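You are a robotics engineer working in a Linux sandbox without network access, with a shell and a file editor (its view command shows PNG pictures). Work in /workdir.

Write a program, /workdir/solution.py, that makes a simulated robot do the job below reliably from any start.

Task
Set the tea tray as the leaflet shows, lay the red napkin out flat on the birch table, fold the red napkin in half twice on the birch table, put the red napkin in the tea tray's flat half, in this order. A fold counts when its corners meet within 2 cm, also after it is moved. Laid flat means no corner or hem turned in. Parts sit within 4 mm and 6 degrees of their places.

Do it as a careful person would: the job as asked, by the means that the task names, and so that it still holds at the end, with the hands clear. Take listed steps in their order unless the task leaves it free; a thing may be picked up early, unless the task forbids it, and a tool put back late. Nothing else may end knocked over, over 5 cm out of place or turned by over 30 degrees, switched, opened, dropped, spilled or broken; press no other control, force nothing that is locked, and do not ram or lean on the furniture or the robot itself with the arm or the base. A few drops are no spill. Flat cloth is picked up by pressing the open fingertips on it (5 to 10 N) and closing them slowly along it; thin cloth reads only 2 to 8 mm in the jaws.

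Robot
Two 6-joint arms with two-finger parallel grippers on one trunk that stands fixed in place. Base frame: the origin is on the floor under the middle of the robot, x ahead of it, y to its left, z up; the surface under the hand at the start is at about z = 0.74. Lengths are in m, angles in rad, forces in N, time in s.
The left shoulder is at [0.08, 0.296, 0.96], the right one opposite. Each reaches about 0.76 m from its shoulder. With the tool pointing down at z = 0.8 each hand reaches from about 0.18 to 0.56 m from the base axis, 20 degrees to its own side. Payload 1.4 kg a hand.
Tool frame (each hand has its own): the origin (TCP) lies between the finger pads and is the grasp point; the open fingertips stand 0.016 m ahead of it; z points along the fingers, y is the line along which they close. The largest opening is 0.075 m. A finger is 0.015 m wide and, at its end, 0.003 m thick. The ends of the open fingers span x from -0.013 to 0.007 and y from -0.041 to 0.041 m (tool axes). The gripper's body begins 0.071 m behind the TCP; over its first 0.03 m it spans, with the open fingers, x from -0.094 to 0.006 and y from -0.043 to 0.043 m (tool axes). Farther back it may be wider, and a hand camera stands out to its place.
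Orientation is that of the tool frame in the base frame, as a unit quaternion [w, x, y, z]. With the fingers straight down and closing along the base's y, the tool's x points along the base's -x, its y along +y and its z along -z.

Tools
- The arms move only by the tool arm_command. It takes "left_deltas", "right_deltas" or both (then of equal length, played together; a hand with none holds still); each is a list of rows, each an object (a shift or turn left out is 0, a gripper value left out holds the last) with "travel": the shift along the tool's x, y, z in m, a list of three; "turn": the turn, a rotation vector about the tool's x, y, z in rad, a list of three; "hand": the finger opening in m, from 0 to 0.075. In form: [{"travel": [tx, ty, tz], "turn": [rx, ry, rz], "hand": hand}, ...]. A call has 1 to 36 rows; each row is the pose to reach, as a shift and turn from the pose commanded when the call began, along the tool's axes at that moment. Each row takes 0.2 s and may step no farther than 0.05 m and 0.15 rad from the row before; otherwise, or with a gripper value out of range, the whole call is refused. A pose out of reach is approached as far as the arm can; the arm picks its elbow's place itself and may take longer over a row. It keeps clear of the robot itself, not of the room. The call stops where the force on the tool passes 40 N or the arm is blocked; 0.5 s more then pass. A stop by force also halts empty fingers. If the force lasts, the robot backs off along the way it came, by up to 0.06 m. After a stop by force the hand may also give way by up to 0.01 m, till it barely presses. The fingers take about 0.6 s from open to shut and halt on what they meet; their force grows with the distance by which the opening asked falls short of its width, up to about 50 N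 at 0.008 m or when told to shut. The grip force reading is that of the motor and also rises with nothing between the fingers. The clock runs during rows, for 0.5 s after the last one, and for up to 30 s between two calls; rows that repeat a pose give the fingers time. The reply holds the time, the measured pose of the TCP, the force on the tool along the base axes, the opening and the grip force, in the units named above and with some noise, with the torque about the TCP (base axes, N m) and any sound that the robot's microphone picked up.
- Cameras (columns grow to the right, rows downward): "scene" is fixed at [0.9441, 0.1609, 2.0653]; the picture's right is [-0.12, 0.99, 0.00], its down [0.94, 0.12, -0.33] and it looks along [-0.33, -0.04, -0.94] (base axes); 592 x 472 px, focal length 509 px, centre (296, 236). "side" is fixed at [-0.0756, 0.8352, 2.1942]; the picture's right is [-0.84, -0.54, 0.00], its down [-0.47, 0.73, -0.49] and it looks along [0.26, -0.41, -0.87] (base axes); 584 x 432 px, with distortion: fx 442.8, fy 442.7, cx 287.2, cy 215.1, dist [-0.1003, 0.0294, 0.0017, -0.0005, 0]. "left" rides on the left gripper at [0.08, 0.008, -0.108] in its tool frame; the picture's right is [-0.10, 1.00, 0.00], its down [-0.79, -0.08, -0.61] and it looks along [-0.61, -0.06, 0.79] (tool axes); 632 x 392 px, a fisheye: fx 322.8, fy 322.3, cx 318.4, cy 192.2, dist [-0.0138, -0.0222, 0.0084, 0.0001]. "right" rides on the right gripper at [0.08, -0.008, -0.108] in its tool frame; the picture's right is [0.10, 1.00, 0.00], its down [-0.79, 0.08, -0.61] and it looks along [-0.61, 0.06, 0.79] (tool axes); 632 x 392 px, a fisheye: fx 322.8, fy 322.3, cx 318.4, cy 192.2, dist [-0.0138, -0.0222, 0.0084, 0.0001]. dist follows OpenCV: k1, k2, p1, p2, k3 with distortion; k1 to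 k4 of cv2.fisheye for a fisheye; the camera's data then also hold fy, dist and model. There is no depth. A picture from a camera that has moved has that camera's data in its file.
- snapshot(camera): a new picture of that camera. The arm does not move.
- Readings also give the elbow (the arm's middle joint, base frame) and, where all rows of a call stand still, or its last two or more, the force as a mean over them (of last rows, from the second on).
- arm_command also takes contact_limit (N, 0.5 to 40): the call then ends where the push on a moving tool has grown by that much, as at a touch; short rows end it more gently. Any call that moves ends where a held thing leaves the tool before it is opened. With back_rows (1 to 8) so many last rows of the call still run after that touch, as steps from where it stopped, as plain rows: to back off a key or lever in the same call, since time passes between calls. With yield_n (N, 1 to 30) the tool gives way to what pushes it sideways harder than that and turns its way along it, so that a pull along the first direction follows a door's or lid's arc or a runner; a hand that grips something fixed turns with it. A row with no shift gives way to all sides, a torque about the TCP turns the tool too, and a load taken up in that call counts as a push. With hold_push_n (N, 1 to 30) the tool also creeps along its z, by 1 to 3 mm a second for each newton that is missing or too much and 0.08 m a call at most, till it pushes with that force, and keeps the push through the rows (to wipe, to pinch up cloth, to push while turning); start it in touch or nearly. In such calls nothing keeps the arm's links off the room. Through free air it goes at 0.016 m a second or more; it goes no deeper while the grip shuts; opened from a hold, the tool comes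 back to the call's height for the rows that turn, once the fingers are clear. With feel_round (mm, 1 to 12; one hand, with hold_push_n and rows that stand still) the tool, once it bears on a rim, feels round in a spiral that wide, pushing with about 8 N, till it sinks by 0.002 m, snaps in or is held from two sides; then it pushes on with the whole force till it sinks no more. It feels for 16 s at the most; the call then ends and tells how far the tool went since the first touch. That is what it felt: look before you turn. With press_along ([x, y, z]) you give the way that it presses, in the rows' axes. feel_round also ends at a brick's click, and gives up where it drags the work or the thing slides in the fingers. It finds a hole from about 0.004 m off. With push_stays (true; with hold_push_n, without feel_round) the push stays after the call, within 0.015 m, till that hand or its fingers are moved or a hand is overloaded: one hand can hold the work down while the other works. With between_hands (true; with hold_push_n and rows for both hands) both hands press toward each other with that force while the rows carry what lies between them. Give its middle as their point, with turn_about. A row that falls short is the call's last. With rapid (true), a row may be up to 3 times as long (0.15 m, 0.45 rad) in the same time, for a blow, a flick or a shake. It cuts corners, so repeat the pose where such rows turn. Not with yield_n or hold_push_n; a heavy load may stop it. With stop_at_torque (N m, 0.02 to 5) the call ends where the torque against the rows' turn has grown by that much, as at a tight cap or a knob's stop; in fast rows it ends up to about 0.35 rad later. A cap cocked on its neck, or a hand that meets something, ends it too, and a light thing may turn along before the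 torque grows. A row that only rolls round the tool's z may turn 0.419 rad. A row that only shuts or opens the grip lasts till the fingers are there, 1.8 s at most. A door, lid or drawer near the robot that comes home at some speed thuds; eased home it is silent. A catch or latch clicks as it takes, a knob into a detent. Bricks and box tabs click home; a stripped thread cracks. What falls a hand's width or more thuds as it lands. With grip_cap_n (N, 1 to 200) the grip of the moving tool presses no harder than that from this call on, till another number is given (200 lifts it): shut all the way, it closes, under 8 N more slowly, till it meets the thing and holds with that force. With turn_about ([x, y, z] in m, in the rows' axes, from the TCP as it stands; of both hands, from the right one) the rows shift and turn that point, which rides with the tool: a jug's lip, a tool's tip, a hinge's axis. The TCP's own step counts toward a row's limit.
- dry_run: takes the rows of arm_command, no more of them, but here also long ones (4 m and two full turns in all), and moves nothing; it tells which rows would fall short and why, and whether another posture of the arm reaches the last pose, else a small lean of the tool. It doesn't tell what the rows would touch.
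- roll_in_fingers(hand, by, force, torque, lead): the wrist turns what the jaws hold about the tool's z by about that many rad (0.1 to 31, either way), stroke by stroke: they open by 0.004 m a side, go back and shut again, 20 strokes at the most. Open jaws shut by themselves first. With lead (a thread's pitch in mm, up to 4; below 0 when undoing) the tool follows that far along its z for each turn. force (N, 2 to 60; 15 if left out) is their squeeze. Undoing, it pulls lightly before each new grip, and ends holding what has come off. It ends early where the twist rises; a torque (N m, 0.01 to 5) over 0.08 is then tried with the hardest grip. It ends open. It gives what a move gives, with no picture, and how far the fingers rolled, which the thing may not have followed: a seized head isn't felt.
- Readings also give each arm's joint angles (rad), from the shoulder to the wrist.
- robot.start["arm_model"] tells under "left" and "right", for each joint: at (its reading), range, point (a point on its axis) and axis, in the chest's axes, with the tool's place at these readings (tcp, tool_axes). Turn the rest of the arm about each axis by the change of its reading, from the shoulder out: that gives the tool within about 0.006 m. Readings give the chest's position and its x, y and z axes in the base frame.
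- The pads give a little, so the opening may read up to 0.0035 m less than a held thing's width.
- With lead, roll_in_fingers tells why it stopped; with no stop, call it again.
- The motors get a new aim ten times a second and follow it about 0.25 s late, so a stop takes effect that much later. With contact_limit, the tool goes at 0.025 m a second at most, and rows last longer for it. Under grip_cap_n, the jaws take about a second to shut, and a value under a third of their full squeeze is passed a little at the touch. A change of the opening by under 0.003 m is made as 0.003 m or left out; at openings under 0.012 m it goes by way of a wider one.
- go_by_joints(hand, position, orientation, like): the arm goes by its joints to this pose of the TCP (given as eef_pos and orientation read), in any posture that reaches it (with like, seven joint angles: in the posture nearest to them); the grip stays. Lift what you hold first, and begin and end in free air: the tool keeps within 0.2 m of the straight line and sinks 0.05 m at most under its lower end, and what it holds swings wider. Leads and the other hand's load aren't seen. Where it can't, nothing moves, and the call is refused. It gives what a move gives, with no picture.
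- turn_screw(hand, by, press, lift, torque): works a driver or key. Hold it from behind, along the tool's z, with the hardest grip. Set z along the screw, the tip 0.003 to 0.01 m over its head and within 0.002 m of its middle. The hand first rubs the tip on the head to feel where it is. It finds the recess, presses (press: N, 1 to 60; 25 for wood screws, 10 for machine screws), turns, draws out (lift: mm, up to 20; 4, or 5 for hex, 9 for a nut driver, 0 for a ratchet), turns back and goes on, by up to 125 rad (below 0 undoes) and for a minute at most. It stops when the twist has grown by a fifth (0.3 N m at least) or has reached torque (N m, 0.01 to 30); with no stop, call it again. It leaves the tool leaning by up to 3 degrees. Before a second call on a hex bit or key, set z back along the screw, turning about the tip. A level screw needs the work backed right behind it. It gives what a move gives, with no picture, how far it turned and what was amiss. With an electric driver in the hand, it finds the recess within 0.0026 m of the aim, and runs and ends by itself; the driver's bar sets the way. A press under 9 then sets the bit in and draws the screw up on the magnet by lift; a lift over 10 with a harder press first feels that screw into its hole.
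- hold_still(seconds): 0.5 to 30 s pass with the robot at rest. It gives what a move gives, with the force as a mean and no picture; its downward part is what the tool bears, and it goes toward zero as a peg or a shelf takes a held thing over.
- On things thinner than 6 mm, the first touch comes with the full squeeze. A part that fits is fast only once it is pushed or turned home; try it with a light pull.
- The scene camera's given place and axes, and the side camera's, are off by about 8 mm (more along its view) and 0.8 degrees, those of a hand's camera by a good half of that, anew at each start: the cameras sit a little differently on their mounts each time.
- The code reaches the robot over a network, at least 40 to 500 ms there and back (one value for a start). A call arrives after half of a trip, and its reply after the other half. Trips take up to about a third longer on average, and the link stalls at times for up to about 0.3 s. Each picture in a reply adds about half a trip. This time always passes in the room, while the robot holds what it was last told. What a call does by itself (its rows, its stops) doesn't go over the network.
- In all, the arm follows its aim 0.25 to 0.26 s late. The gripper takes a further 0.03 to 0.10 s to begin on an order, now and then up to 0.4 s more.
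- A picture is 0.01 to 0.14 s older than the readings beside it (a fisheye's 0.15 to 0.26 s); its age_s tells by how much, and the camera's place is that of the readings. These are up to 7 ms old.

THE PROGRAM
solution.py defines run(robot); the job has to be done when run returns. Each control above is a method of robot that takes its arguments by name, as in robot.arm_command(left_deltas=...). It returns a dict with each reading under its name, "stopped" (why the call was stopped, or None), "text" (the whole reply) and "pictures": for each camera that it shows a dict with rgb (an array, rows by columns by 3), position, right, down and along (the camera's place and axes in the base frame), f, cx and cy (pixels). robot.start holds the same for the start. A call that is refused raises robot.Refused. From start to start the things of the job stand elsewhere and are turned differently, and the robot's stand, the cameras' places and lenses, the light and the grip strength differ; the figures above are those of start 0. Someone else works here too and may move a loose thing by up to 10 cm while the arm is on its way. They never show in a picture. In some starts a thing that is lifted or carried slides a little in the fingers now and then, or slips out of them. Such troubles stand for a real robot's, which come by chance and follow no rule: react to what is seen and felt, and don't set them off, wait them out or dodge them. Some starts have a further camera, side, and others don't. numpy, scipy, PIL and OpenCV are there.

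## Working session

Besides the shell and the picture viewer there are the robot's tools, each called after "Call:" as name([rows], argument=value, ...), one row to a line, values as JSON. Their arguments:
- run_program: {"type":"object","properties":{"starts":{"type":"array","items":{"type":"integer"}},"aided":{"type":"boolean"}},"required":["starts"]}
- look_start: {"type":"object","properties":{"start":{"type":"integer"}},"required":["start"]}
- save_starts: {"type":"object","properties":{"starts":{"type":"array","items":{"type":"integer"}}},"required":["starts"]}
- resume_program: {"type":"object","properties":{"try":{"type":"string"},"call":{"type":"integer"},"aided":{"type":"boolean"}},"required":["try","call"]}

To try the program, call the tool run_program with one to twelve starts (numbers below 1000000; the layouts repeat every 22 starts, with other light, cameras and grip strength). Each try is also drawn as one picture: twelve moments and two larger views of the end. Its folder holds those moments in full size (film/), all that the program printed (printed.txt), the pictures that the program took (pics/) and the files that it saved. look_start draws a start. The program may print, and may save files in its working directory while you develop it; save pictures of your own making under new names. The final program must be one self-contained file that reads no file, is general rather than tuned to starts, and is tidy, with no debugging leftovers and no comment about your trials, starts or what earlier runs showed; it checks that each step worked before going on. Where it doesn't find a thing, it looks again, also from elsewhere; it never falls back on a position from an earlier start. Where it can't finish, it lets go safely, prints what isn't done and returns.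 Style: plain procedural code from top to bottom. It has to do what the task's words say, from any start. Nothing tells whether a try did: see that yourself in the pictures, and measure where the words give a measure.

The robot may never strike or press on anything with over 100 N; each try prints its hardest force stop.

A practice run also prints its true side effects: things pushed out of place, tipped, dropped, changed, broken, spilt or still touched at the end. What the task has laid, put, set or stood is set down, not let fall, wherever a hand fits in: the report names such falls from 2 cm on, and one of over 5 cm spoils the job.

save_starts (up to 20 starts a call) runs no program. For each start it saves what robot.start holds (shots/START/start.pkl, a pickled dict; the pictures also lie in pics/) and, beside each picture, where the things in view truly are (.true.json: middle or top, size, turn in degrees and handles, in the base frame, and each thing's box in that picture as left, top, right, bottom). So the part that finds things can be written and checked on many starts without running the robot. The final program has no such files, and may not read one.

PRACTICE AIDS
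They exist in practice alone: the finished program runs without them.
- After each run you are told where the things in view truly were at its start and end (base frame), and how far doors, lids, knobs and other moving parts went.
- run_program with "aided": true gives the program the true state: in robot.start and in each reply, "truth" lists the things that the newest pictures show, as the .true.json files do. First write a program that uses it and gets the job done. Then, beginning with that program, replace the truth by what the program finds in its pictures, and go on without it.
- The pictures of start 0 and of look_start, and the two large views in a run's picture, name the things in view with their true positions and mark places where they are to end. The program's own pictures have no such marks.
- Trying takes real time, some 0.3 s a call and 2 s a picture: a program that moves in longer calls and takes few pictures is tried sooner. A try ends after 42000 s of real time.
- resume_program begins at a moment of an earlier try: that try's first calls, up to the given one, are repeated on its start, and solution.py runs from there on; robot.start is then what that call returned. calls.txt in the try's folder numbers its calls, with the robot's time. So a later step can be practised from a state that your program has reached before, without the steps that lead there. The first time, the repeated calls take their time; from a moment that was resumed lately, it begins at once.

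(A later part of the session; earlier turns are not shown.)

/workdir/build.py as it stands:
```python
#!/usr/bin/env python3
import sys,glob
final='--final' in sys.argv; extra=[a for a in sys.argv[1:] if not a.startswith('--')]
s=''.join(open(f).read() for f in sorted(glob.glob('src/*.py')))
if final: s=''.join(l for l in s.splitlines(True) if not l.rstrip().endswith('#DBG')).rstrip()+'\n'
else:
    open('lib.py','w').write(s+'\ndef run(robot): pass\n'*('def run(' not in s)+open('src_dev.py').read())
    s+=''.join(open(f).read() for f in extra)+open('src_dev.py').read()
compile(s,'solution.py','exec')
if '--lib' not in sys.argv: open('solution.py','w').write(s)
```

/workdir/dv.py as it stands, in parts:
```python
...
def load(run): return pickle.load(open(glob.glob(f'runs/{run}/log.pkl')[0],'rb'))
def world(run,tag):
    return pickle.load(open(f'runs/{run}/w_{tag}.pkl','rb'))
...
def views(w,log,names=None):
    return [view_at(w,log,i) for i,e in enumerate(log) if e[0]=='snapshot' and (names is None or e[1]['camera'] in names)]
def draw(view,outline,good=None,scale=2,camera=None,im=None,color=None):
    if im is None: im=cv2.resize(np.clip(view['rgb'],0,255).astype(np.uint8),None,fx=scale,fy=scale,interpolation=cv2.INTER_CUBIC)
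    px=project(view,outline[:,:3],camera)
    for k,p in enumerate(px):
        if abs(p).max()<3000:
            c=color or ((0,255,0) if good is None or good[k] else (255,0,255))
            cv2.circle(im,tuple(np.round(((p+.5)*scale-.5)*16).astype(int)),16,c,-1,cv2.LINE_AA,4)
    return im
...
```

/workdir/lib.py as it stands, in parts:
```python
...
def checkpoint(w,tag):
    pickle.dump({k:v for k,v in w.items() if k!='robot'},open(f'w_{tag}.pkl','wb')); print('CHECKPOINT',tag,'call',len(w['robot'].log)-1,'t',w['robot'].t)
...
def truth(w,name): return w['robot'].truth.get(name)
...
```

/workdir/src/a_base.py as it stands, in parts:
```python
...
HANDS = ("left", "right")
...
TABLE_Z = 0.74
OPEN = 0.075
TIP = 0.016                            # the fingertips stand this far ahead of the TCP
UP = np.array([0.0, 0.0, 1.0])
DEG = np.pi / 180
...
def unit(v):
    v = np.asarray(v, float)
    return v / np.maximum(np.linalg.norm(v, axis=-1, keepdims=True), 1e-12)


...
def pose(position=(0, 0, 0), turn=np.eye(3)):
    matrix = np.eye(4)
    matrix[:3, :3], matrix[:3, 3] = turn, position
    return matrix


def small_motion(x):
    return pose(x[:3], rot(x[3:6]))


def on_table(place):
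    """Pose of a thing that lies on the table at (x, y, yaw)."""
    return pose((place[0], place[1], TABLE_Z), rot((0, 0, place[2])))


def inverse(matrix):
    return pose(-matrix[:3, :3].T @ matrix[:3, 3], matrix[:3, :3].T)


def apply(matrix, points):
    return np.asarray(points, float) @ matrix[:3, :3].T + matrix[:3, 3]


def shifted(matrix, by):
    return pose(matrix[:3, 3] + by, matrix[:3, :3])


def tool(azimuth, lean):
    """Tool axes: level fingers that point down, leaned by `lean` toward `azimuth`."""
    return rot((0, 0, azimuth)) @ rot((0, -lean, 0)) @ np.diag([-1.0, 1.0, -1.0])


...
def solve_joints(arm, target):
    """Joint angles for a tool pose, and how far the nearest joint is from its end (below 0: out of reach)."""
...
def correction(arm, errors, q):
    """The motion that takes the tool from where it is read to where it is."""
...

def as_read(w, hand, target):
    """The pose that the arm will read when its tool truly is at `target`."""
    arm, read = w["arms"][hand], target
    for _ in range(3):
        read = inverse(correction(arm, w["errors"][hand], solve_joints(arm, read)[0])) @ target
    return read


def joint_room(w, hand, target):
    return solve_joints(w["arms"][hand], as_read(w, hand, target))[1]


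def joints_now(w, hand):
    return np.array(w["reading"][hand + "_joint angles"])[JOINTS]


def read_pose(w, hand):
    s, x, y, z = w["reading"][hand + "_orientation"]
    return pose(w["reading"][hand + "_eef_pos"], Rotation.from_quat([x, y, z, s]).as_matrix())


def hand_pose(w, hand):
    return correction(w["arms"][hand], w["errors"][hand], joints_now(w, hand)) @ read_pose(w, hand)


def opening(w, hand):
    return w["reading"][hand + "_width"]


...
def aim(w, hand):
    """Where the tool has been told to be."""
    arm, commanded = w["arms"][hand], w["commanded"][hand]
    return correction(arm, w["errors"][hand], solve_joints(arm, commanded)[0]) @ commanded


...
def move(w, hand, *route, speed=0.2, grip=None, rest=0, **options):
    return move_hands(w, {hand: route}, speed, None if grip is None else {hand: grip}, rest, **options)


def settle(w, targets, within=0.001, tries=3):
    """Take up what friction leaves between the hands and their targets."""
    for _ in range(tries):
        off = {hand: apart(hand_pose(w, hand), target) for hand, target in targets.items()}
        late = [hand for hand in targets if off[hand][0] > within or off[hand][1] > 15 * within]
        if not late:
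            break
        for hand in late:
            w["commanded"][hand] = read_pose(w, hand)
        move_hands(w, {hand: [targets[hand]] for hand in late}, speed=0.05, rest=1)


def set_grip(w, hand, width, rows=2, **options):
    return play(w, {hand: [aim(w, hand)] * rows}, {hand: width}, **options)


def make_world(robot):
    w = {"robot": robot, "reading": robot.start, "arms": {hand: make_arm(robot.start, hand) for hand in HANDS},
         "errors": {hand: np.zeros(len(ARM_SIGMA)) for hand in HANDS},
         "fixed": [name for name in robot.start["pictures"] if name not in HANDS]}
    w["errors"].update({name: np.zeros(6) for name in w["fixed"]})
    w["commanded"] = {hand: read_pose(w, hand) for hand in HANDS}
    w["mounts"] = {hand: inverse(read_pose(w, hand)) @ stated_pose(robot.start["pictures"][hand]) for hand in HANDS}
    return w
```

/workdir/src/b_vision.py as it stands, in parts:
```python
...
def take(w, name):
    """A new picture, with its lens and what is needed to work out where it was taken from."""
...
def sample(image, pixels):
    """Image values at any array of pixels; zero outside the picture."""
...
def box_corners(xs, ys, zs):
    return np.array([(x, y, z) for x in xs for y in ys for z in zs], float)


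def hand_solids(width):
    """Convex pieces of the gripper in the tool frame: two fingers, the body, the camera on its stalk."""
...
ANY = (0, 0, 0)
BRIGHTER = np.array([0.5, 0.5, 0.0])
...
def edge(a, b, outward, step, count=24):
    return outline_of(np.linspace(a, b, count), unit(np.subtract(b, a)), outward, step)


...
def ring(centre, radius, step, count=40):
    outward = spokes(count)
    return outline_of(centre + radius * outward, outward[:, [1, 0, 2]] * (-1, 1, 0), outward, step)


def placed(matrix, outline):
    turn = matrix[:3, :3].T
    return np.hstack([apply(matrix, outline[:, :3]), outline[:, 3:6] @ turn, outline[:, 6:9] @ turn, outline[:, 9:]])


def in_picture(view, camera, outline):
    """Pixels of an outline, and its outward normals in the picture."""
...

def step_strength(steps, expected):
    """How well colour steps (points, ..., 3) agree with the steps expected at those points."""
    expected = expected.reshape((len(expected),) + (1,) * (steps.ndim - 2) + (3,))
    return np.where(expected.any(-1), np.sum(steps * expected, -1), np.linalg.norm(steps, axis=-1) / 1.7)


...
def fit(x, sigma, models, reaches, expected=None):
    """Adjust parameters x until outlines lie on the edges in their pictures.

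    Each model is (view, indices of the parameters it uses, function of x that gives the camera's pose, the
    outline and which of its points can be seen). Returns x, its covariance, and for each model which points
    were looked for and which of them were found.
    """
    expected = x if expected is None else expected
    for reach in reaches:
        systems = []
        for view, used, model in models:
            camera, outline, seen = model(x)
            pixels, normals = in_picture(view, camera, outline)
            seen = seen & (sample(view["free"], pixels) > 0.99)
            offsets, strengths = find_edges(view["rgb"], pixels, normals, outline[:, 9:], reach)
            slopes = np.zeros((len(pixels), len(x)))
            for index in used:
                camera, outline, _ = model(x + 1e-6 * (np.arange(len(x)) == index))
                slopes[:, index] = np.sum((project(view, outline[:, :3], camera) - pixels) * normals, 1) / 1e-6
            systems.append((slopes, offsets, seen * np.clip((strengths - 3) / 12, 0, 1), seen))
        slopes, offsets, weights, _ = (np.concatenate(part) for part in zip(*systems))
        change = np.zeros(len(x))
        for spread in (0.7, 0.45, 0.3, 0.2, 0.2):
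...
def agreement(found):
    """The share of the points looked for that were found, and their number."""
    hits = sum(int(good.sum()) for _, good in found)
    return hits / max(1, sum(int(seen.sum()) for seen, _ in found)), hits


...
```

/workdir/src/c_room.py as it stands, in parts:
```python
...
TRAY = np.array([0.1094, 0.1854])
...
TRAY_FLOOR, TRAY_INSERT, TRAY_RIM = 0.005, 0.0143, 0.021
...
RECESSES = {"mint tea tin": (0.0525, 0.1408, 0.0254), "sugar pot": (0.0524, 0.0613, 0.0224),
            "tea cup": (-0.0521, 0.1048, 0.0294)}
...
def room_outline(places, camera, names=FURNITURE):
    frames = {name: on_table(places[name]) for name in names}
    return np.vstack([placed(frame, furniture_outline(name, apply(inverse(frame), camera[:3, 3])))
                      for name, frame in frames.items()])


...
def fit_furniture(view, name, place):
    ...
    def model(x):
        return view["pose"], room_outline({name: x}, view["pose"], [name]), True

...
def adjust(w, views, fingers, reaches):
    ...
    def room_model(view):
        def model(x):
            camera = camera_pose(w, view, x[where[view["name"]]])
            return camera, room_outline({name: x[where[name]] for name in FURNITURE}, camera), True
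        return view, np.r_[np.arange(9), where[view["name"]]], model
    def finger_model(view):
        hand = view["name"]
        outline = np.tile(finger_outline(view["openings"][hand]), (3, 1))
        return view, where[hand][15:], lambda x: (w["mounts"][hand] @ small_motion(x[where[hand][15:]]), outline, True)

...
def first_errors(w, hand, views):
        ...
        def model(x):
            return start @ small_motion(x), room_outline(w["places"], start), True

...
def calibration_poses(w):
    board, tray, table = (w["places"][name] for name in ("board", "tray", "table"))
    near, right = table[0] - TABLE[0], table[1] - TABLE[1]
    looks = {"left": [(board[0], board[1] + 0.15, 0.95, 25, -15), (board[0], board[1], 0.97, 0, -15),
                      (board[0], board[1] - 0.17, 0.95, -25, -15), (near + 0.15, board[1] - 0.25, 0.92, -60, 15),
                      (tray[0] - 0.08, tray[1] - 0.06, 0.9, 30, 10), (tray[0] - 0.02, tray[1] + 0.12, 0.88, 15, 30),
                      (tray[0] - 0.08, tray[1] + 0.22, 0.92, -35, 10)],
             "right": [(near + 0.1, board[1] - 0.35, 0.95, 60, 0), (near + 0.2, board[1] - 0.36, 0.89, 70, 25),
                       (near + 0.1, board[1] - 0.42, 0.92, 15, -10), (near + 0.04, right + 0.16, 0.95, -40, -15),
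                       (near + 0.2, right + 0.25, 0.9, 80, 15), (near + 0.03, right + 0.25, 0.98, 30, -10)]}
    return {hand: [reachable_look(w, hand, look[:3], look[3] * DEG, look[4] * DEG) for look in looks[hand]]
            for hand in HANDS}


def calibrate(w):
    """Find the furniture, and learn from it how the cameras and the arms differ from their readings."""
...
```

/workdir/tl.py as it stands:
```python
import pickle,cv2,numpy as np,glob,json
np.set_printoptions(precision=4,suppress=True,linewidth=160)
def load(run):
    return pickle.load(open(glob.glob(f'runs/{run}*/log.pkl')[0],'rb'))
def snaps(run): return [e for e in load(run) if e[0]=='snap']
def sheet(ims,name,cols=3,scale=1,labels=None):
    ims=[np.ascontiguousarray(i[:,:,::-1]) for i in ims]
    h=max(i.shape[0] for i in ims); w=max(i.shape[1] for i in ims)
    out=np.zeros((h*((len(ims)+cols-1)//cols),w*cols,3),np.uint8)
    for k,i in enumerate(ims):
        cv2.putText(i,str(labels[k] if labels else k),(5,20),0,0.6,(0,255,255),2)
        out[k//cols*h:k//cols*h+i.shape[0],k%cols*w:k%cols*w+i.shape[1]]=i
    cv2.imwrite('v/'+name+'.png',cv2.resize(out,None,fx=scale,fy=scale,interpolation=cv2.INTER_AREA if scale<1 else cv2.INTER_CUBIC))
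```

View /workdir/v/a.png

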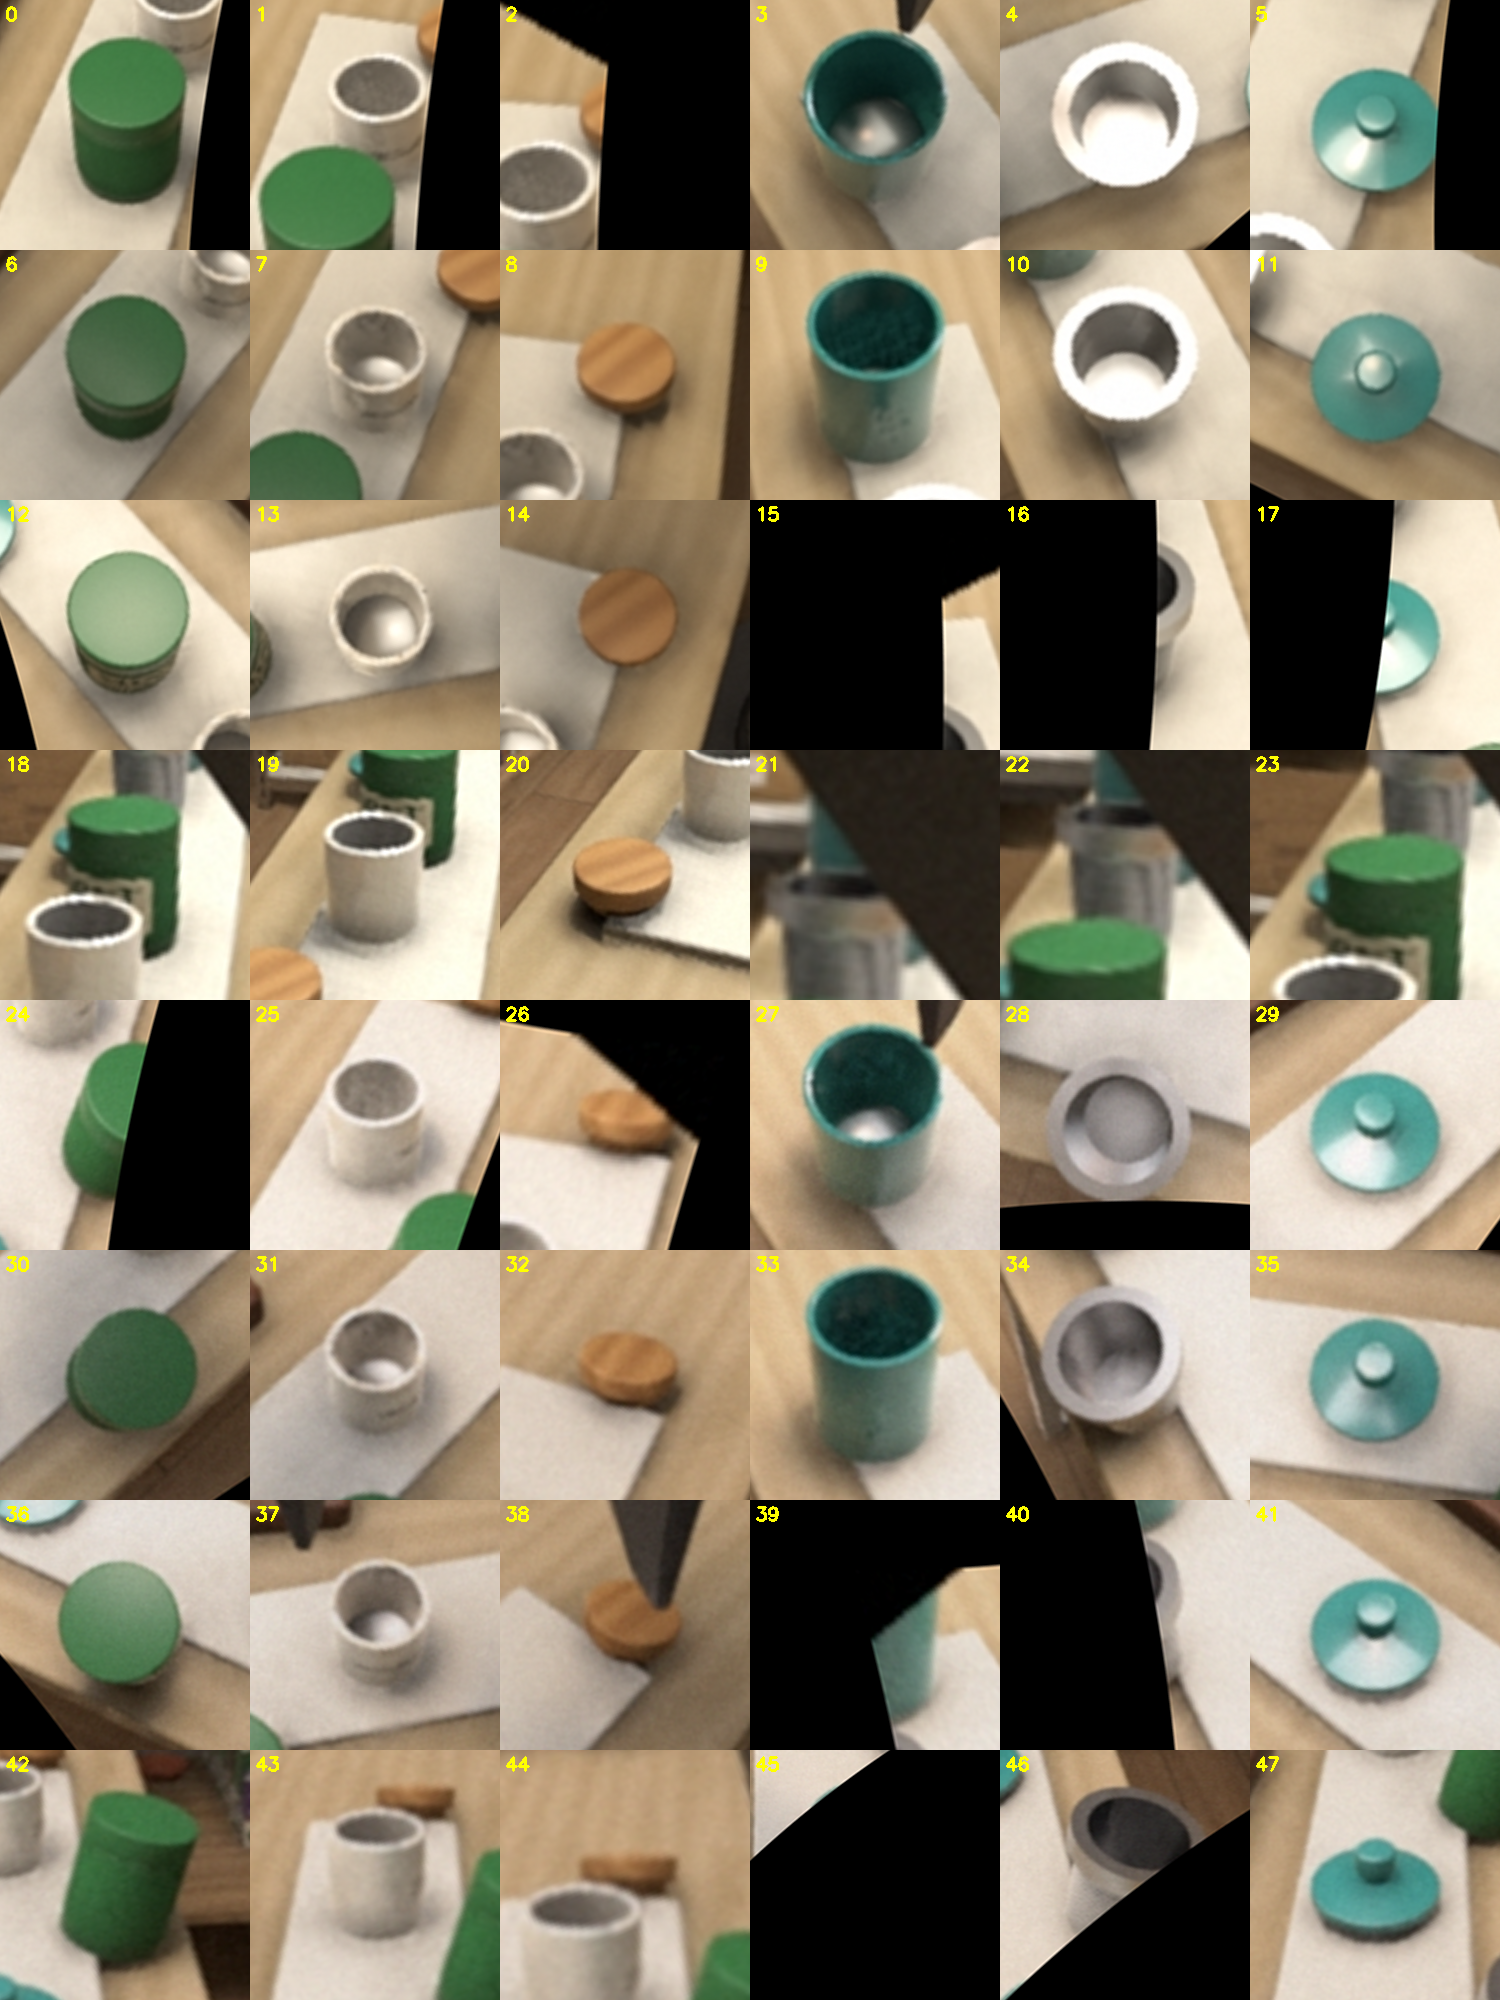

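```bash
cd /workdir && cat > t9.py <<'EOF'
from dv import *
run='008_start2'; log=load(run); w=world(run,'cal'); vs=views(w,log)
vs=[v for v in vs if v['name']!='side']
ims=[]
for i in (0,8,9,11,13,4):
    v=vs[i]; im=None
    for x,z,c in ((.17,.87,(255,0,0)),(.15,.87,(0,255,0)),(.17,.84,(0,128,255)),(.15,.84,(255,255,0))):
        im=draw(v,np.linspace((x,-.5,z),(x,.5,z),51),scale=1,im=im,color=c)
    ims.append(np.clip((im/255.)**.6*255,0,255).astype(np.uint8))
sheet(ims,'a',cols=3)
print(log[0][2]['arm_model'].keys(), [k for k in log[0][2].keys()])
EOF
python t9.py
```

```text
dict_keys(['left', 'right']) ['stopped', 'text', 't', 'left_eef_pos', 'left_orientation', 'left_ft_force', 'left_moment', 'left_width', 'left_grip_force', 'left_joint angles', 'left_elbow', 'right_eef_pos', 'right_orientation', 'right_ft_force', 'right_moment', 'right_width', 'right_grip_force', 'right_joint angles', 'right_elbow', 'chest position', 'chest axes', 'truth', 'pictures', 'arm_model']
```

View /workdir/v/a.png

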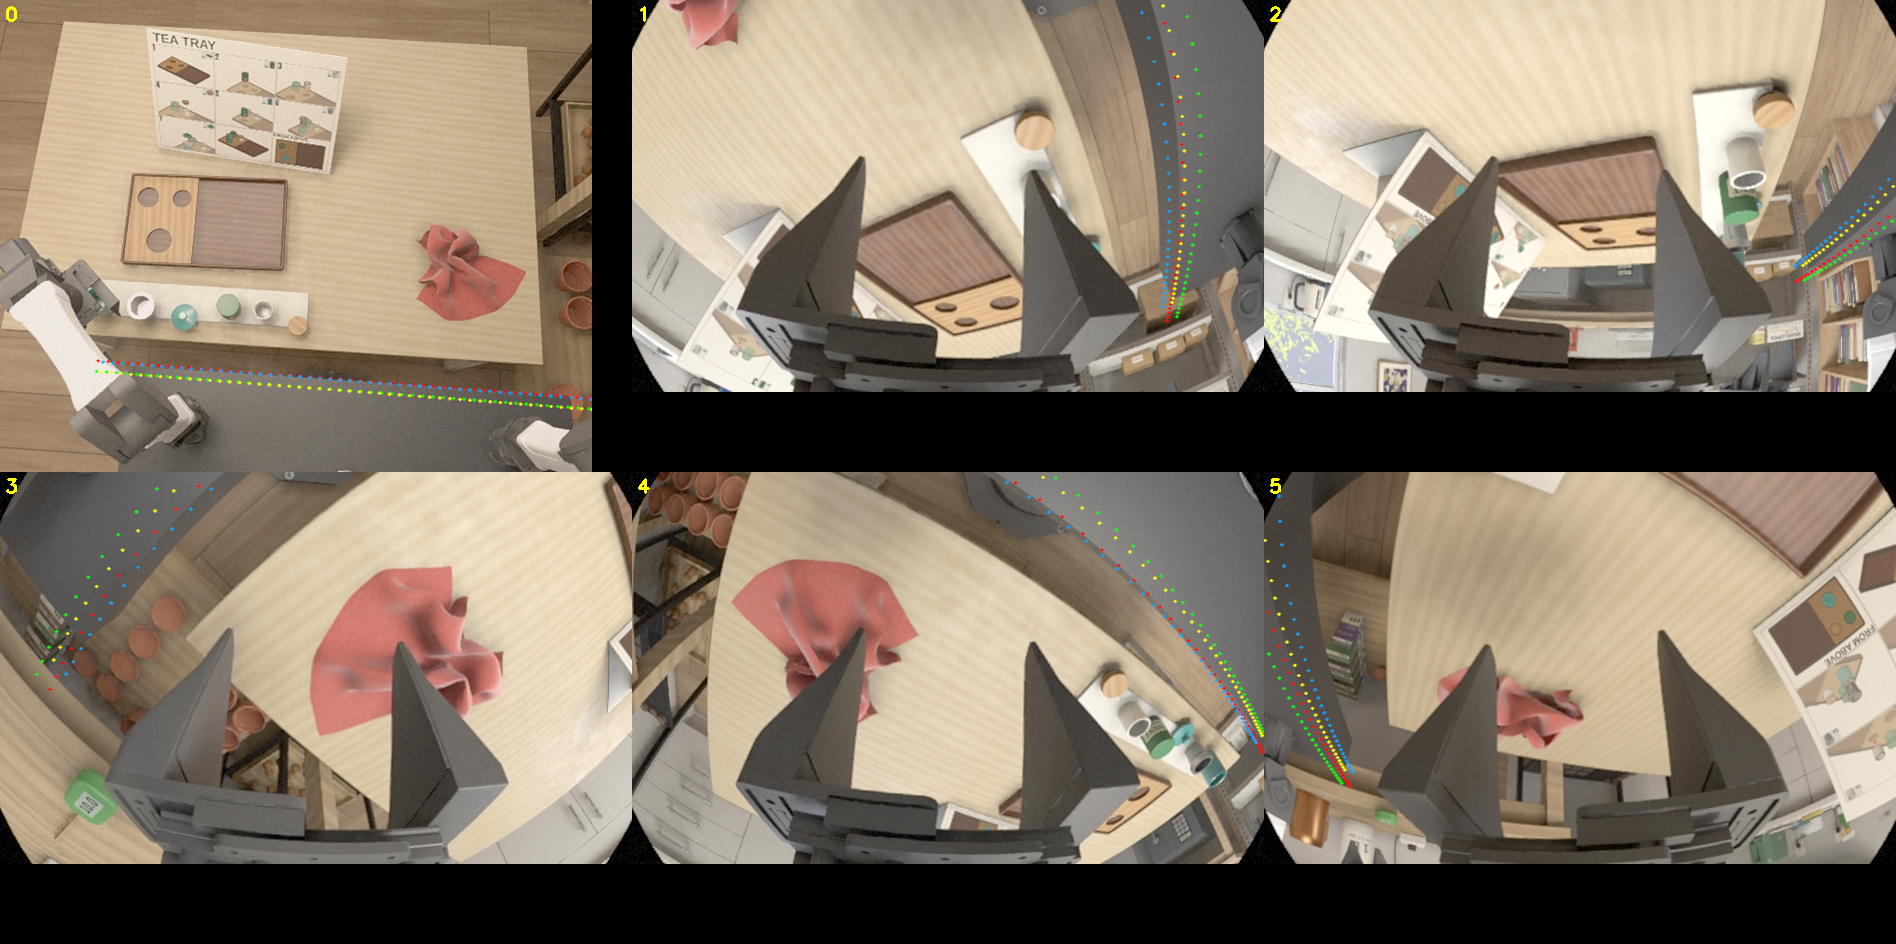

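```bash
cd /workdir && python - <<'EOF'
s=open('src/a_base.py').read()
s=s.replace('''def as_read(w, hand, target):
    """The pose that the arm will read when its tool truly is at `target`."""
    arm, read = w["arms"][hand], target
    for _ in range(3):
        read = inverse(correction(arm, w["errors"][hand], solve_joints(arm, read)[0])) @ target
    return read
''','''def best_correction(w, hand, q):
    """The same, with what the hand's last picture added."""
    return w["local"][hand] @ correction(w["arms"][hand], w["errors"][hand], q)


def as_read(w, hand, target):
    """The pose that the arm will read when its tool truly is at `target`."""
    read = target
    for _ in range(3):
        read = inverse(best_correction(w, hand, solve_joints(w["arms"][hand], read)[0])) @ target
    return read
''')
s=s.replace('''return correction(w["arms"][hand], w["errors"][hand], joints_now(w, hand)) @ read_pose(w, hand)''','''return best_correction(w, hand, joints_now(w, hand)) @ read_pose(w, hand)''')
s=s.replace('''    arm, commanded = w["arms"][hand], w["commanded"][hand]
    return correction(arm, w["errors"][hand], solve_joints(arm, commanded)[0]) @ commanded
''','''    commanded = w["commanded"][hand]
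    return best_correction(w, hand, solve_joints(w["arms"][hand], commanded)[0]) @ commanded
''')
s=s.replace('''         "fixed": [name''','''         "local": {hand: np.eye(4) for hand in HANDS}, "parts": {},
         "fixed": [name''')
s=s.replace('''        late = [hand''','''        print("    settle", {h: (round(o[0] * 1000, 1), round(o[1] / DEG, 1)) for h, o in off.items()})  #DBG
        late = [hand''')
open('src/a_base.py','w').write(s)

s=open('src/b_vision.py').read()
s=s.replace('''    Each model is (view, indices of the parameters it uses, function of x that gives the camera's pose, the
    outline and which of its points can be seen). Returns''','''    Each model is (view, indices of the parameters it uses, function of x that gives the camera's pose, the
    outline and the drums that may hide it). Returns''')
s=s.replace('''            camera, outline, seen = model(x)
            pixels, normals = in_picture(view, camera, outline)
            seen = seen & (sample(view["free"], pixels) > 0.99)
''','''            camera, outline, drums = model(x)
            pixels, normals = in_picture(view, camera, outline)
            seen = ~hidden(outline[:, :3], camera[:3, 3], drums) & (sample(view["free"], pixels) > 0.99)
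''')
s=s.replace('''def step_strength(''','''def hidden(points, eye, drums):
    """Which points are hidden from the eye by drums, each given as (pose, radius, foot, top)."""
    covered = np.zeros(len(points), bool)
    for frame, radius, foot, top in drums:
        start = apply(inverse(frame), points)
        ray = apply(inverse(frame), eye) - start + 1e-9
        square, dot = np.sum(ray[:, :2] ** 2, 1), np.sum(start[:, :2] * ray[:, :2], 1)
        root = np.sqrt(np.maximum(dot ** 2 - square * (np.sum(start[:, :2] ** 2, 1) - (radius - 0.0002) ** 2), 0))
        levels = np.sort((np.array([[foot + 0.0002], [top - 0.0002]]) - start[:, 2]) / ray[:, 2], 0)
        covered |= (np.maximum(np.maximum((-dot - root) / square, levels[0]), 0)
                    < np.minimum(np.minimum((-dot + root) / square, levels[1]), 1))
    return covered


def step_strength(''')
open('src/b_vision.py','w').write(s)
s=open('src/c_room.py').read()
s=s.replace("[name]), True","[name]), []").replace("camera), True","camera), []").replace("outline, True)","outline, [])").replace("start), True","start), []")
s=s.replace('''(board[0], board[1] + 0.15, 0.95, 25, -15), (board[0], board[1], 0.97, 0, -15),
                      (board[0], board[1] - 0.17, 0.95, -25, -15), (near''','''(board[0] - 0.04, board[1] + 0.17, 0.96, 15, -10), (board[0] - 0.04, board[1], 0.97, 0, -10),
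                      (board[0] - 0.04, board[1] - 0.19, 0.96, -15, -10), (near''')
open('src/c_room.py','w').write(s)
EOF
cat > src/d_parts.py <<'EOF'


# ---------------------------------------------------------------- seeing the parts
# A part is a stack of drums (radius, foot, top) on its own z axis. "bore" is the radius of its opening; "grip" is
# the radius by which it is held and how low the fingertips may go; "step" is the colour step at its silhouette.

REDDER, BLUER = (1.0, 0.0, 0.0), (0.0, 0.3, 1.0)
PARTS = {
    "mint tea tin": {"drums": [(0.024, 0, 0.046), (0.0245, 0.046, 0.06)], "grip": (0.0245, 0.028), "step": REDDER},
    "sugar pot": {"drums": [(0.021, 0, 0.044)], "bore": 0.018, "grip": (0.021, 0.02), "step": ANY},
    "sugar pot lid": {"drums": [(0.0165, 0, 0.008), (0.0215, 0.008, 0.018)], "grip": (0.0215, 0.008), "step": BLUER,
                      "on": "sugar pot", "sinks": 0.008},
    "tea cup": {"drums": [(0.028, 0, 0.072)], "bore": 0.025, "grip": (0.028, 0.036), "step": REDDER},
    "tea infuser": {"drums": [(0.0235, 0, 0.046), (0.029, 0.046, 0.054)], "bore": 0.022, "grip": (0.029, 0.045),
                    "step": ANY, "on": "tea cup", "sinks": 0.046},
    "cup lid": {"drums": [(0.0205, 0, 0.008), (0.029, 0.008, 0.013), (0.008, 0.018, 0.03)], "grip": (0.008, 0.019),
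                "step": REDDER, "on": "tea infuser", "sinks": 0.008},
}


def height(name):
    return PARTS[name]["drums"][-1][2]


def part_outline(name, frame, eye):
    """A part's rims and sides, for the part at pose `frame`; some of them lie behind the part itself."""
    part, edges = PARTS[name], []
    x, y, _ = apply(inverse(frame), eye)
    for radius, foot, top in part["drums"]:
        count = 16 if radius < 0.01 else 40
        rims = np.vstack([ring(UP * top, radius, part["step"], count), ring(UP * foot, radius, part["step"], count)])
        rims[:count][rims[:count, 6:8] @ (x, y) > radius, 9:] = ANY
        edges.append(rims)
        for side in (-1, 1):
            angle = np.arctan2(y, x) + side * np.arccos(min(1.0, radius / (np.hypot(x, y) + 1e-9)))
            outward = np.array([np.cos(angle), np.sin(angle), 0])
            edges.append(edge(radius * outward + UP * (foot + 0.002), radius * outward + UP * (top - 0.002), outward,
                              part["step"], int((top - foot) / 0.004) + 1))
    if "bore" in part:
        edges.append(ring(UP * height(name), part["bore"], BRIGHTER))
    return placed(frame, np.vstack(edges))


def drums_of(frames):
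    return [(frame,) + drum for name, frame in frames.items() for drum in PARTS[name]["drums"]]


def insert_drums(tray):
    """The tray's insert, as far as it hides what stands in its recesses."""
    return [(on_table(tray) @ pose((x, y, 0)), radius + 0.003, 0, TRAY_INSERT) for x, y, radius in RECESSES.values()]


def nudged(name, frame, x):
    """A part's pose after a shift (3) and a tilt (2) about its top."""
    return frame @ pose(UP * height(name)) @ small_motion(np.r_[x, 0]) @ pose(-UP * height(name))


def move_tray(w, place):
    """Note a new place of the tray, and of the parts that are set in it."""
    motion = on_table(place) @ inverse(on_table(w["places"]["tray"]))
    w["parts"].update({name: motion @ w["parts"][name] for name in w["set"]})
    w["places"]["tray"] = place


def look(w, hand, loose=None, held=None, reaches=(10, 7, 5, 3, 2, 2)):
    """Take a picture with a hand's camera, and correct by it the hand's pose, the tray's place and parts' poses.

    `loose` gives for parts that stand somewhere how far they may be off; `held` names the part in this hand.
    Returns for the tray and for each of these parts how well it fits the picture.
    """
    view, loose = take(w, hand), loose or {}
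    in_camera = inverse(w["mounts"][hand] @ small_motion(w["errors"][hand][15:]))
    names = list(loose) + ([held] if held else [])
    sigma = [[0.003] * 3, [0.008] * 3, (0.002, 0.002, 0.01)] + [[loose[name]] * 3 + [loose[name] * 15] * 2 for name in loose]
    sigma = np.concatenate(sigma + ([(0.004, 0.0007, 0.004, 0.012, 0.1)] if held else []))
    start = w["local"][hand] @ view["pose"] if w.get("looked from") == hand else view["pose"]

    def state(x):
        camera, frames = view["pose"] @ small_motion(x[:6]), dict(w["parts"])
        for index, name in enumerate(names):
            frame = camera @ in_camera @ w["held"] if name == held else frames[name]
            frames[name] = nudged(name, frame, x[9 + 5 * index:14 + 5 * index])
        return camera, dict(w["places"], tray=w["places"]["tray"] + x[6:9]), frames

    def furniture_model(which):
        def model(x):
            camera, places, frames = state(x)
            return camera, room_outline(places, camera, which), drums_of(frames)
        return view, range(9), model

    def part_model(index, name):
        def model(x):
            camera, places, frames = state(x)
            return camera, part_outline(name, frames[name], camera[:3, 3]), drums_of(frames) + insert_drums(places["tray"])
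        seen_by = view
        if name == held and PARTS[name]["grip"][0] > 0.01:
            seen_by = dict(view, free=np.pad(np.ones_like(view["free"])[4:-4, 4:-4], 4))
        return seen_by, np.r_[0:6, 9 + 5 * index:14 + 5 * index], model

    models = [furniture_model(["tray"])] + [part_model(*entry) for entry in enumerate(names)]
    x, covariance, found = fit(np.zeros(len(sigma)), sigma, models + [furniture_model(["table", "board"])], reaches)
    camera, places, frames = state(x)
    fits = {name: agreement([one])[0] for name, one in zip(["tray"] + names, found)}
    print("  look", len(w["robot"].log) - 1, {k: round(v, 2) for k, v in fits.items()}, np.round(x * 1000, 1))  #DBG
    w["local"][hand] = camera @ inverse(view["pose"])
    move_tray(w, places["tray"])
    w["parts"].update({name: frames[name] for name in names})
    if held:
        w["held"] = inverse(camera @ in_camera) @ frames[held]
    return fits


# ---------------------------------------------------------------- planning grasps

PLATE = (0.178, 0.8, 0.895)                # the robot's own plate: front, underside, top


def hand_points(width):
    """Points on the fingers, the gripper's body, its camera and the wrist, in the tool frame."""
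    camera = box_corners((0.074, 0.102), (-0.023, 0.023), (-0.104, -0.132))
    stalk = box_corners((0.0, 0.08), (-0.012, 0.012), (-0.11, -0.13))
    wrist = box_corners((-0.08, -0.005), (-0.035, 0.035), (-0.1, -0.2))
    shares = np.linspace(0, 0.5, 3)[:, None, None, None]
    return np.vstack([(solid[:, None] * shares + solid[None] * (1 - shares)).reshape(-1, 3)
                      for solid in hand_solids(width) + [camera, stalk, wrist]])


def clearance(w, points, but=()):
    """How far points keep from the table, the tray, the robot's plate and the parts."""
    tray = apply(inverse(on_table(w["places"]["tray"])), points)
    gaps = [points[:, 2] - TABLE_Z,
            np.maximum(np.max(np.abs(tray[:, :2]) - TRAY, 1), tray[:, 2] - TRAY_INSERT),
            np.maximum(points[:, 0] - PLATE[0], np.maximum(PLATE[1] - points[:, 2], points[:, 2] - PLATE[2])) - 0.005]
    for name, frame in w["parts"].items():
        if name not in but:
            local = apply(inverse(frame), points)
            widest = max(radius for radius, _, _ in PARTS[name]["drums"])
            gaps.append(np.maximum(np.hypot(local[:, 0], local[:, 1]) - widest, local[:, 2] - height(name)))
    return np.min(gaps)


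def facing(frame, azimuth):
    """A round part's pose, turned about its own axis so that its x axis points toward `azimuth`."""
    side = unit(np.cross(frame[:3, 2], (np.cos(azimuth), np.sin(azimuth), 0)))
    return pose(frame[:3, 3], np.c_[np.cross(side, frame[:3, 2]), side, frame[:3, 2]])


def grip_of(name, lean):
    """The tool's pose in a part's frame when it holds the part at this lean."""
    axes = tool(0, lean)
    on_axis = np.array([0.0005 + 0.004 * np.clip(lean / (35 * DEG), 0, 1), 0, TIP])
    lowest = max((0.007 - on_axis[0]) * np.sin(lean), 0.006 * np.sin(-lean))
    return pose(UP * (PARTS[name]["grip"][1] + lowest) - axes @ on_axis, axes)


def backed(target, by):
    return target @ pose((0, 0, -by))


def goal_of(w, name):
    """Where a part belongs, and how deep it goes in."""
    if name in RECESSES:
        return on_table(w["places"]["tray"]) @ pose(RECESSES[name][:2] + (TRAY_FLOOR,)), TRAY_INSERT - TRAY_FLOOR
    below, sinks = PARTS[name]["on"], PARTS[name]["sinks"]
    return w["parts"][below] @ pose(UP * (height(below) - sinks)), sinks


def best_azimuth(w, hand, name, frame, grip, rise, but):
    """The side from which to hold a part at `frame`, and a mark for it: below 0 it can't be done."""
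    radial = np.arctan2(*(frame[:3, 3] - w["arms"][hand]["base"])[1::-1])
    points, best = hand_points(min(OPEN, 2 * PARTS[name]["grip"][0] + 0.016)), (-np.inf, 0.0)
    for turn in np.array([0, 15, -15, 30, -30, 45, -45, 60, -60, 75, -75, 90, -90]) * DEG:
        target = facing(frame, radial + turn) @ grip
        room = min(joint_room(w, hand, step) for step in (target, shifted(target, UP * rise), backed(target, 0.04)))
        gap = clearance(w, apply(target, points), but)
        mark = min(1.0, room / 0.15, (gap - 0.003) / 0.009) - 0.12 * abs(turn)
        best = max(best, (mark, radial + turn))
        if best[0] >= 1 - 0.12 * abs(turn):
            break
    return best


def plan_move(w, hand, name, goal, depth):
    """The lean and the azimuths with which a part is best taken and set down."""
    plans = []
    for lean in np.arange(0, 56, 5) * DEG:
        grip = grip_of(name, lean)
        stack = [name, PARTS[name].get("on"), PARTS.get(PARTS[name].get("on"), {}).get("on")]
        marks, azimuths = zip(best_azimuth(w, hand, name, w["parts"][name], grip, 0.04, [name]),
                              best_azimuth(w, hand, name, goal, grip, depth + 0.025, stack))
        plans.append((min(marks) + 0.1 * max(marks) - 0.2 * abs(lean - 15 * DEG), lean) + azimuths)
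    print("  plan", name, np.round(max(plans)[0], 2), np.round(np.array(max(plans)[1:]) / DEG))  #DBG
    return max(plans)
EOF
cat > exp/p1.py <<'EOF'
def from_truth(w,name):
    t=truth(w,name); b=truth(w,'drying board'); G=on_table(w['places']['board'])@inverse(on_table(np.r_[b['centre'][:2],0]))
    return G@pose(np.array(t['centre'])-UP*height(name)/2)
def run(robot):
    w=make_world(robot); w['set']=[]
    calibrate(w)
    checkpoint(w,'cal')
    w['parts']={n:from_truth(w,n) for n in PARTS}
    h='left'
    for name in PARTS:
        print('==',name)
        home=w['parts'][name]
        m,lean,az,_=plan_move(w,h,name,home,0.01)
        g=grip_of(name,lean); T=facing(w['parts'][name],az)@g
        wd=min(OPEN,2*PARTS[name]['grip'][0]+0.02)
        move(w,h,shifted(T,UP*0.13),shifted(backed(T,0.04),UP*.02),grip=OPEN,rest=2)
        look(w,h,{name:0.008})
        T=facing(w['parts'][name],az)@g
        move(w,h,backed(T,0.03),backed(T,0.005),speed=.08,grip=wd,rest=2)
        look(w,h,{name:0.002})
        w['parts'][name]=facing(w['parts'][name],az); T=w['parts'][name]@g
        move(w,h,T,speed=.05); settle(w,{h:T})
        set_grip(w,h,0,grip_cap_n=25)
        print('width',opening(w,h),w['reading']['left_grip_force'])
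        w['held']=inverse(hand_pose(w,h))@w['parts'][name]
        move(w,h,shifted(T,UP*0.03),speed=.08,rest=2)
        look(w,h,held=name)
        print('truth',truth(w,name),w['parts'][name][:3,3])
        show=pose((0.36,0.13,0.93),tool(0,lean))
        move(w,h,shifted(T,UP*0.13),show,rest=1)
        c=apply(show@w['held'],UP*height(name)/2)
        R=tool(90*DEG,45*DEG); cam=c-np.array([0,.2,0.0]); 
        move(w,'right',pose(cam-R@np.array([.08,-.008,-.108]),R),rest=3)
        take(w,'right'); take(w,h); print('shown',len(robot.log)-2); pickle.dump(hand_pose(w,h)@w['held'],open(f'shown_{name}.pkl','wb'))
        move(w,'right',shifted(aim(w,'right'),(0,-.1,0)))
        move(w,h,shifted(T,UP*0.13),shifted(T,UP*0.01)); move(w,h,T,speed=.03,rest=1)
        set_grip(w,h,wd); w['parts'][name]=home
        move(w,h,backed(T,.04),shifted(T,UP*0.13))
EOF
./build.py exp/p1.py
```

```text
(no output)
```

Call:
run_program(starts=[2,0], aided=true)

```text
start 2: the program ran to its end; ended at 269 s after 149 calls; force stops 1, the hardest at 53 N; side effects: desk infuser on the floor; picture: runs/009_start2/film.png
truly, at the start (base frame, m): wooden tea tray middle [0.506, 0.338, 0.751], turned -89.0 degrees; tea cup middle [0.294, 0.544, 0.784], turned 162.0 degrees; mint tea tin middle [0.306, 0.262, 0.778], turned -24.0 degrees; sugar pot middle [0.303, 0.187, 0.77], turned -137.0 degrees; tea infuser middle [0.293, 0.449, 0.775], turned -5.0 degrees; cup lid middle [0.281, 0.362, 0.763], turned 121.0 degrees; sugar pot lid middle [0.277, 0.111, 0.757], turned 56.0 degrees; red napkin middle [0.441, -0.239, 0.758], its own corners [[0.493, -0.146, 0.749], [0.486, -0.255, 0.741], [0.436, -0.402, 0.741], [0.358, -0.151, 0.741]], 37% lying open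; birch table top [0.63, 0.17, 0.74], turned -90.0 degrees; tea tray's flat half top [0.508, 0.261, 0.745], turned -89.0 degrees; drying board middle [0.315, 0.34, 0.744], turned -90.0 degrees
truly, at the end (base frame, m): wooden tea tray middle [0.506, 0.338, 0.751], turned -89.0 degrees; tea cup middle [0.309, 0.548, 0.784], turned 163.0 degrees; mint tea tin middle [0.31, 0.259, 0.778], turned -20.0 degrees; sugar pot middle [0.306, 0.182, 0.77], turned -135.0 degrees; tea infuser middle [0.169, 0.424, 0.026], turned 70.0 degrees; cup lid middle [0.274, 0.357, 0.761], turned 121.0 degrees; sugar pot lid middle [0.268, 0.104, 0.749], turned 25.0 degrees; red napkin middle [0.441, -0.239, 0.758], its own corners [[0.493, -0.146, 0.749], [0.486, -0.255, 0.741], [0.436, -0.402, 0.741], [0.358, -0.151, 0.741]], 37% lying open; birch table top [0.63, 0.17, 0.74], turned -90.0 degrees; tea tray's flat half top [0.508, 0.261, 0.745], turned -89.0 degrees; drying board middle [0.321, 0.337, 0.744], turned -89.0 degrees

start 0: the program ran to its end; ended at 201 s after 91 calls; force stops 0; side effects: none; picture: runs/009_start0/film.png
truly, at the start (base frame, m): wooden tea tray middle [0.516, 0.351, 0.751], turned -86.0 degrees; tea cup middle [0.338, 0.543, 0.784], turned 59.0 degrees; mint tea tin middle [0.294, 0.283, 0.778], turned -112.0 degrees; sugar pot middle [0.341, 0.213, 0.77], turned 107.0 degrees; tea infuser middle [0.315, 0.46, 0.775], turned -90.0 degrees; cup lid middle [0.315, 0.37, 0.763], turned -90.0 degrees; sugar pot lid middle [0.285, 0.121, 0.757], turned -139.0 degrees; red napkin middle [0.42, -0.223, 0.756], its own corners [[0.445, -0.117, 0.765], [0.452, -0.228, 0.741], [0.47, -0.364, 0.75], [0.321, -0.165, 0.741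]], 35% lying open; birch table top [0.63, 0.17, 0.74], turned -90.0 degrees; tea tray's flat half top [0.522, 0.274, 0.745], turned -86.0 degrees; drying board middle [0.315, 0.34, 0.744], turned -90.0 degrees
truly, at the end (base frame, m): wooden tea tray middle [0.516, 0.351, 0.751], turned -86.0 degrees; tea cup middle [0.338, 0.543, 0.784], turned 59.0 degrees; mint tea tin middle [0.294, 0.283, 0.778], turned -112.0 degrees; sugar pot middle [0.341, 0.213, 0.77], turned 107.0 degrees; tea infuser middle [0.315, 0.46, 0.775], turned -90.0 degrees; cup lid middle [0.315, 0.37, 0.763], turned -90.0 degrees; sugar pot lid middle [0.285, 0.121, 0.757], turned -139.0 degrees; red napkin middle [0.42, -0.223, 0.756], its own corners [[0.445, -0.117, 0.765], [0.452, -0.228, 0.741], [0.47, -0.364, 0.75], [0.321, -0.165, 0.741]], 35% lying open; birch table top [0.63, 0.17, 0.74], turned -90.0 degrees; tea tray's flat half top [0.522, 0.274, 0.745], turned -86.0 degrees; moisture meter middle [0.25, -0.617, 0.91], turned 90.0 degrees; copper watering jug middle [0.038, -0.681, 0.962], turned -70.0 degrees; drying board middle [0.315, 0.34, 0.744], turned -90.0 degrees; seedling tray middle [0.52, -0.66, 0.934], turned 90.0 degrees; soaking bowl middle [-0.17, -0.63, 0.928], turned 90.0 degrees
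CRASH     ~~~~^^^^^^^
  File "solution.py", line 942, in run
    calibrate(w)
    ~~~~~~~~~^^^
  File "solution.py", line 742, in calibrate
    raise RuntimeError("the table, the drying board and the tray could not be made out")
RuntimeError: the table, the drying board and the tray could not be made out
```

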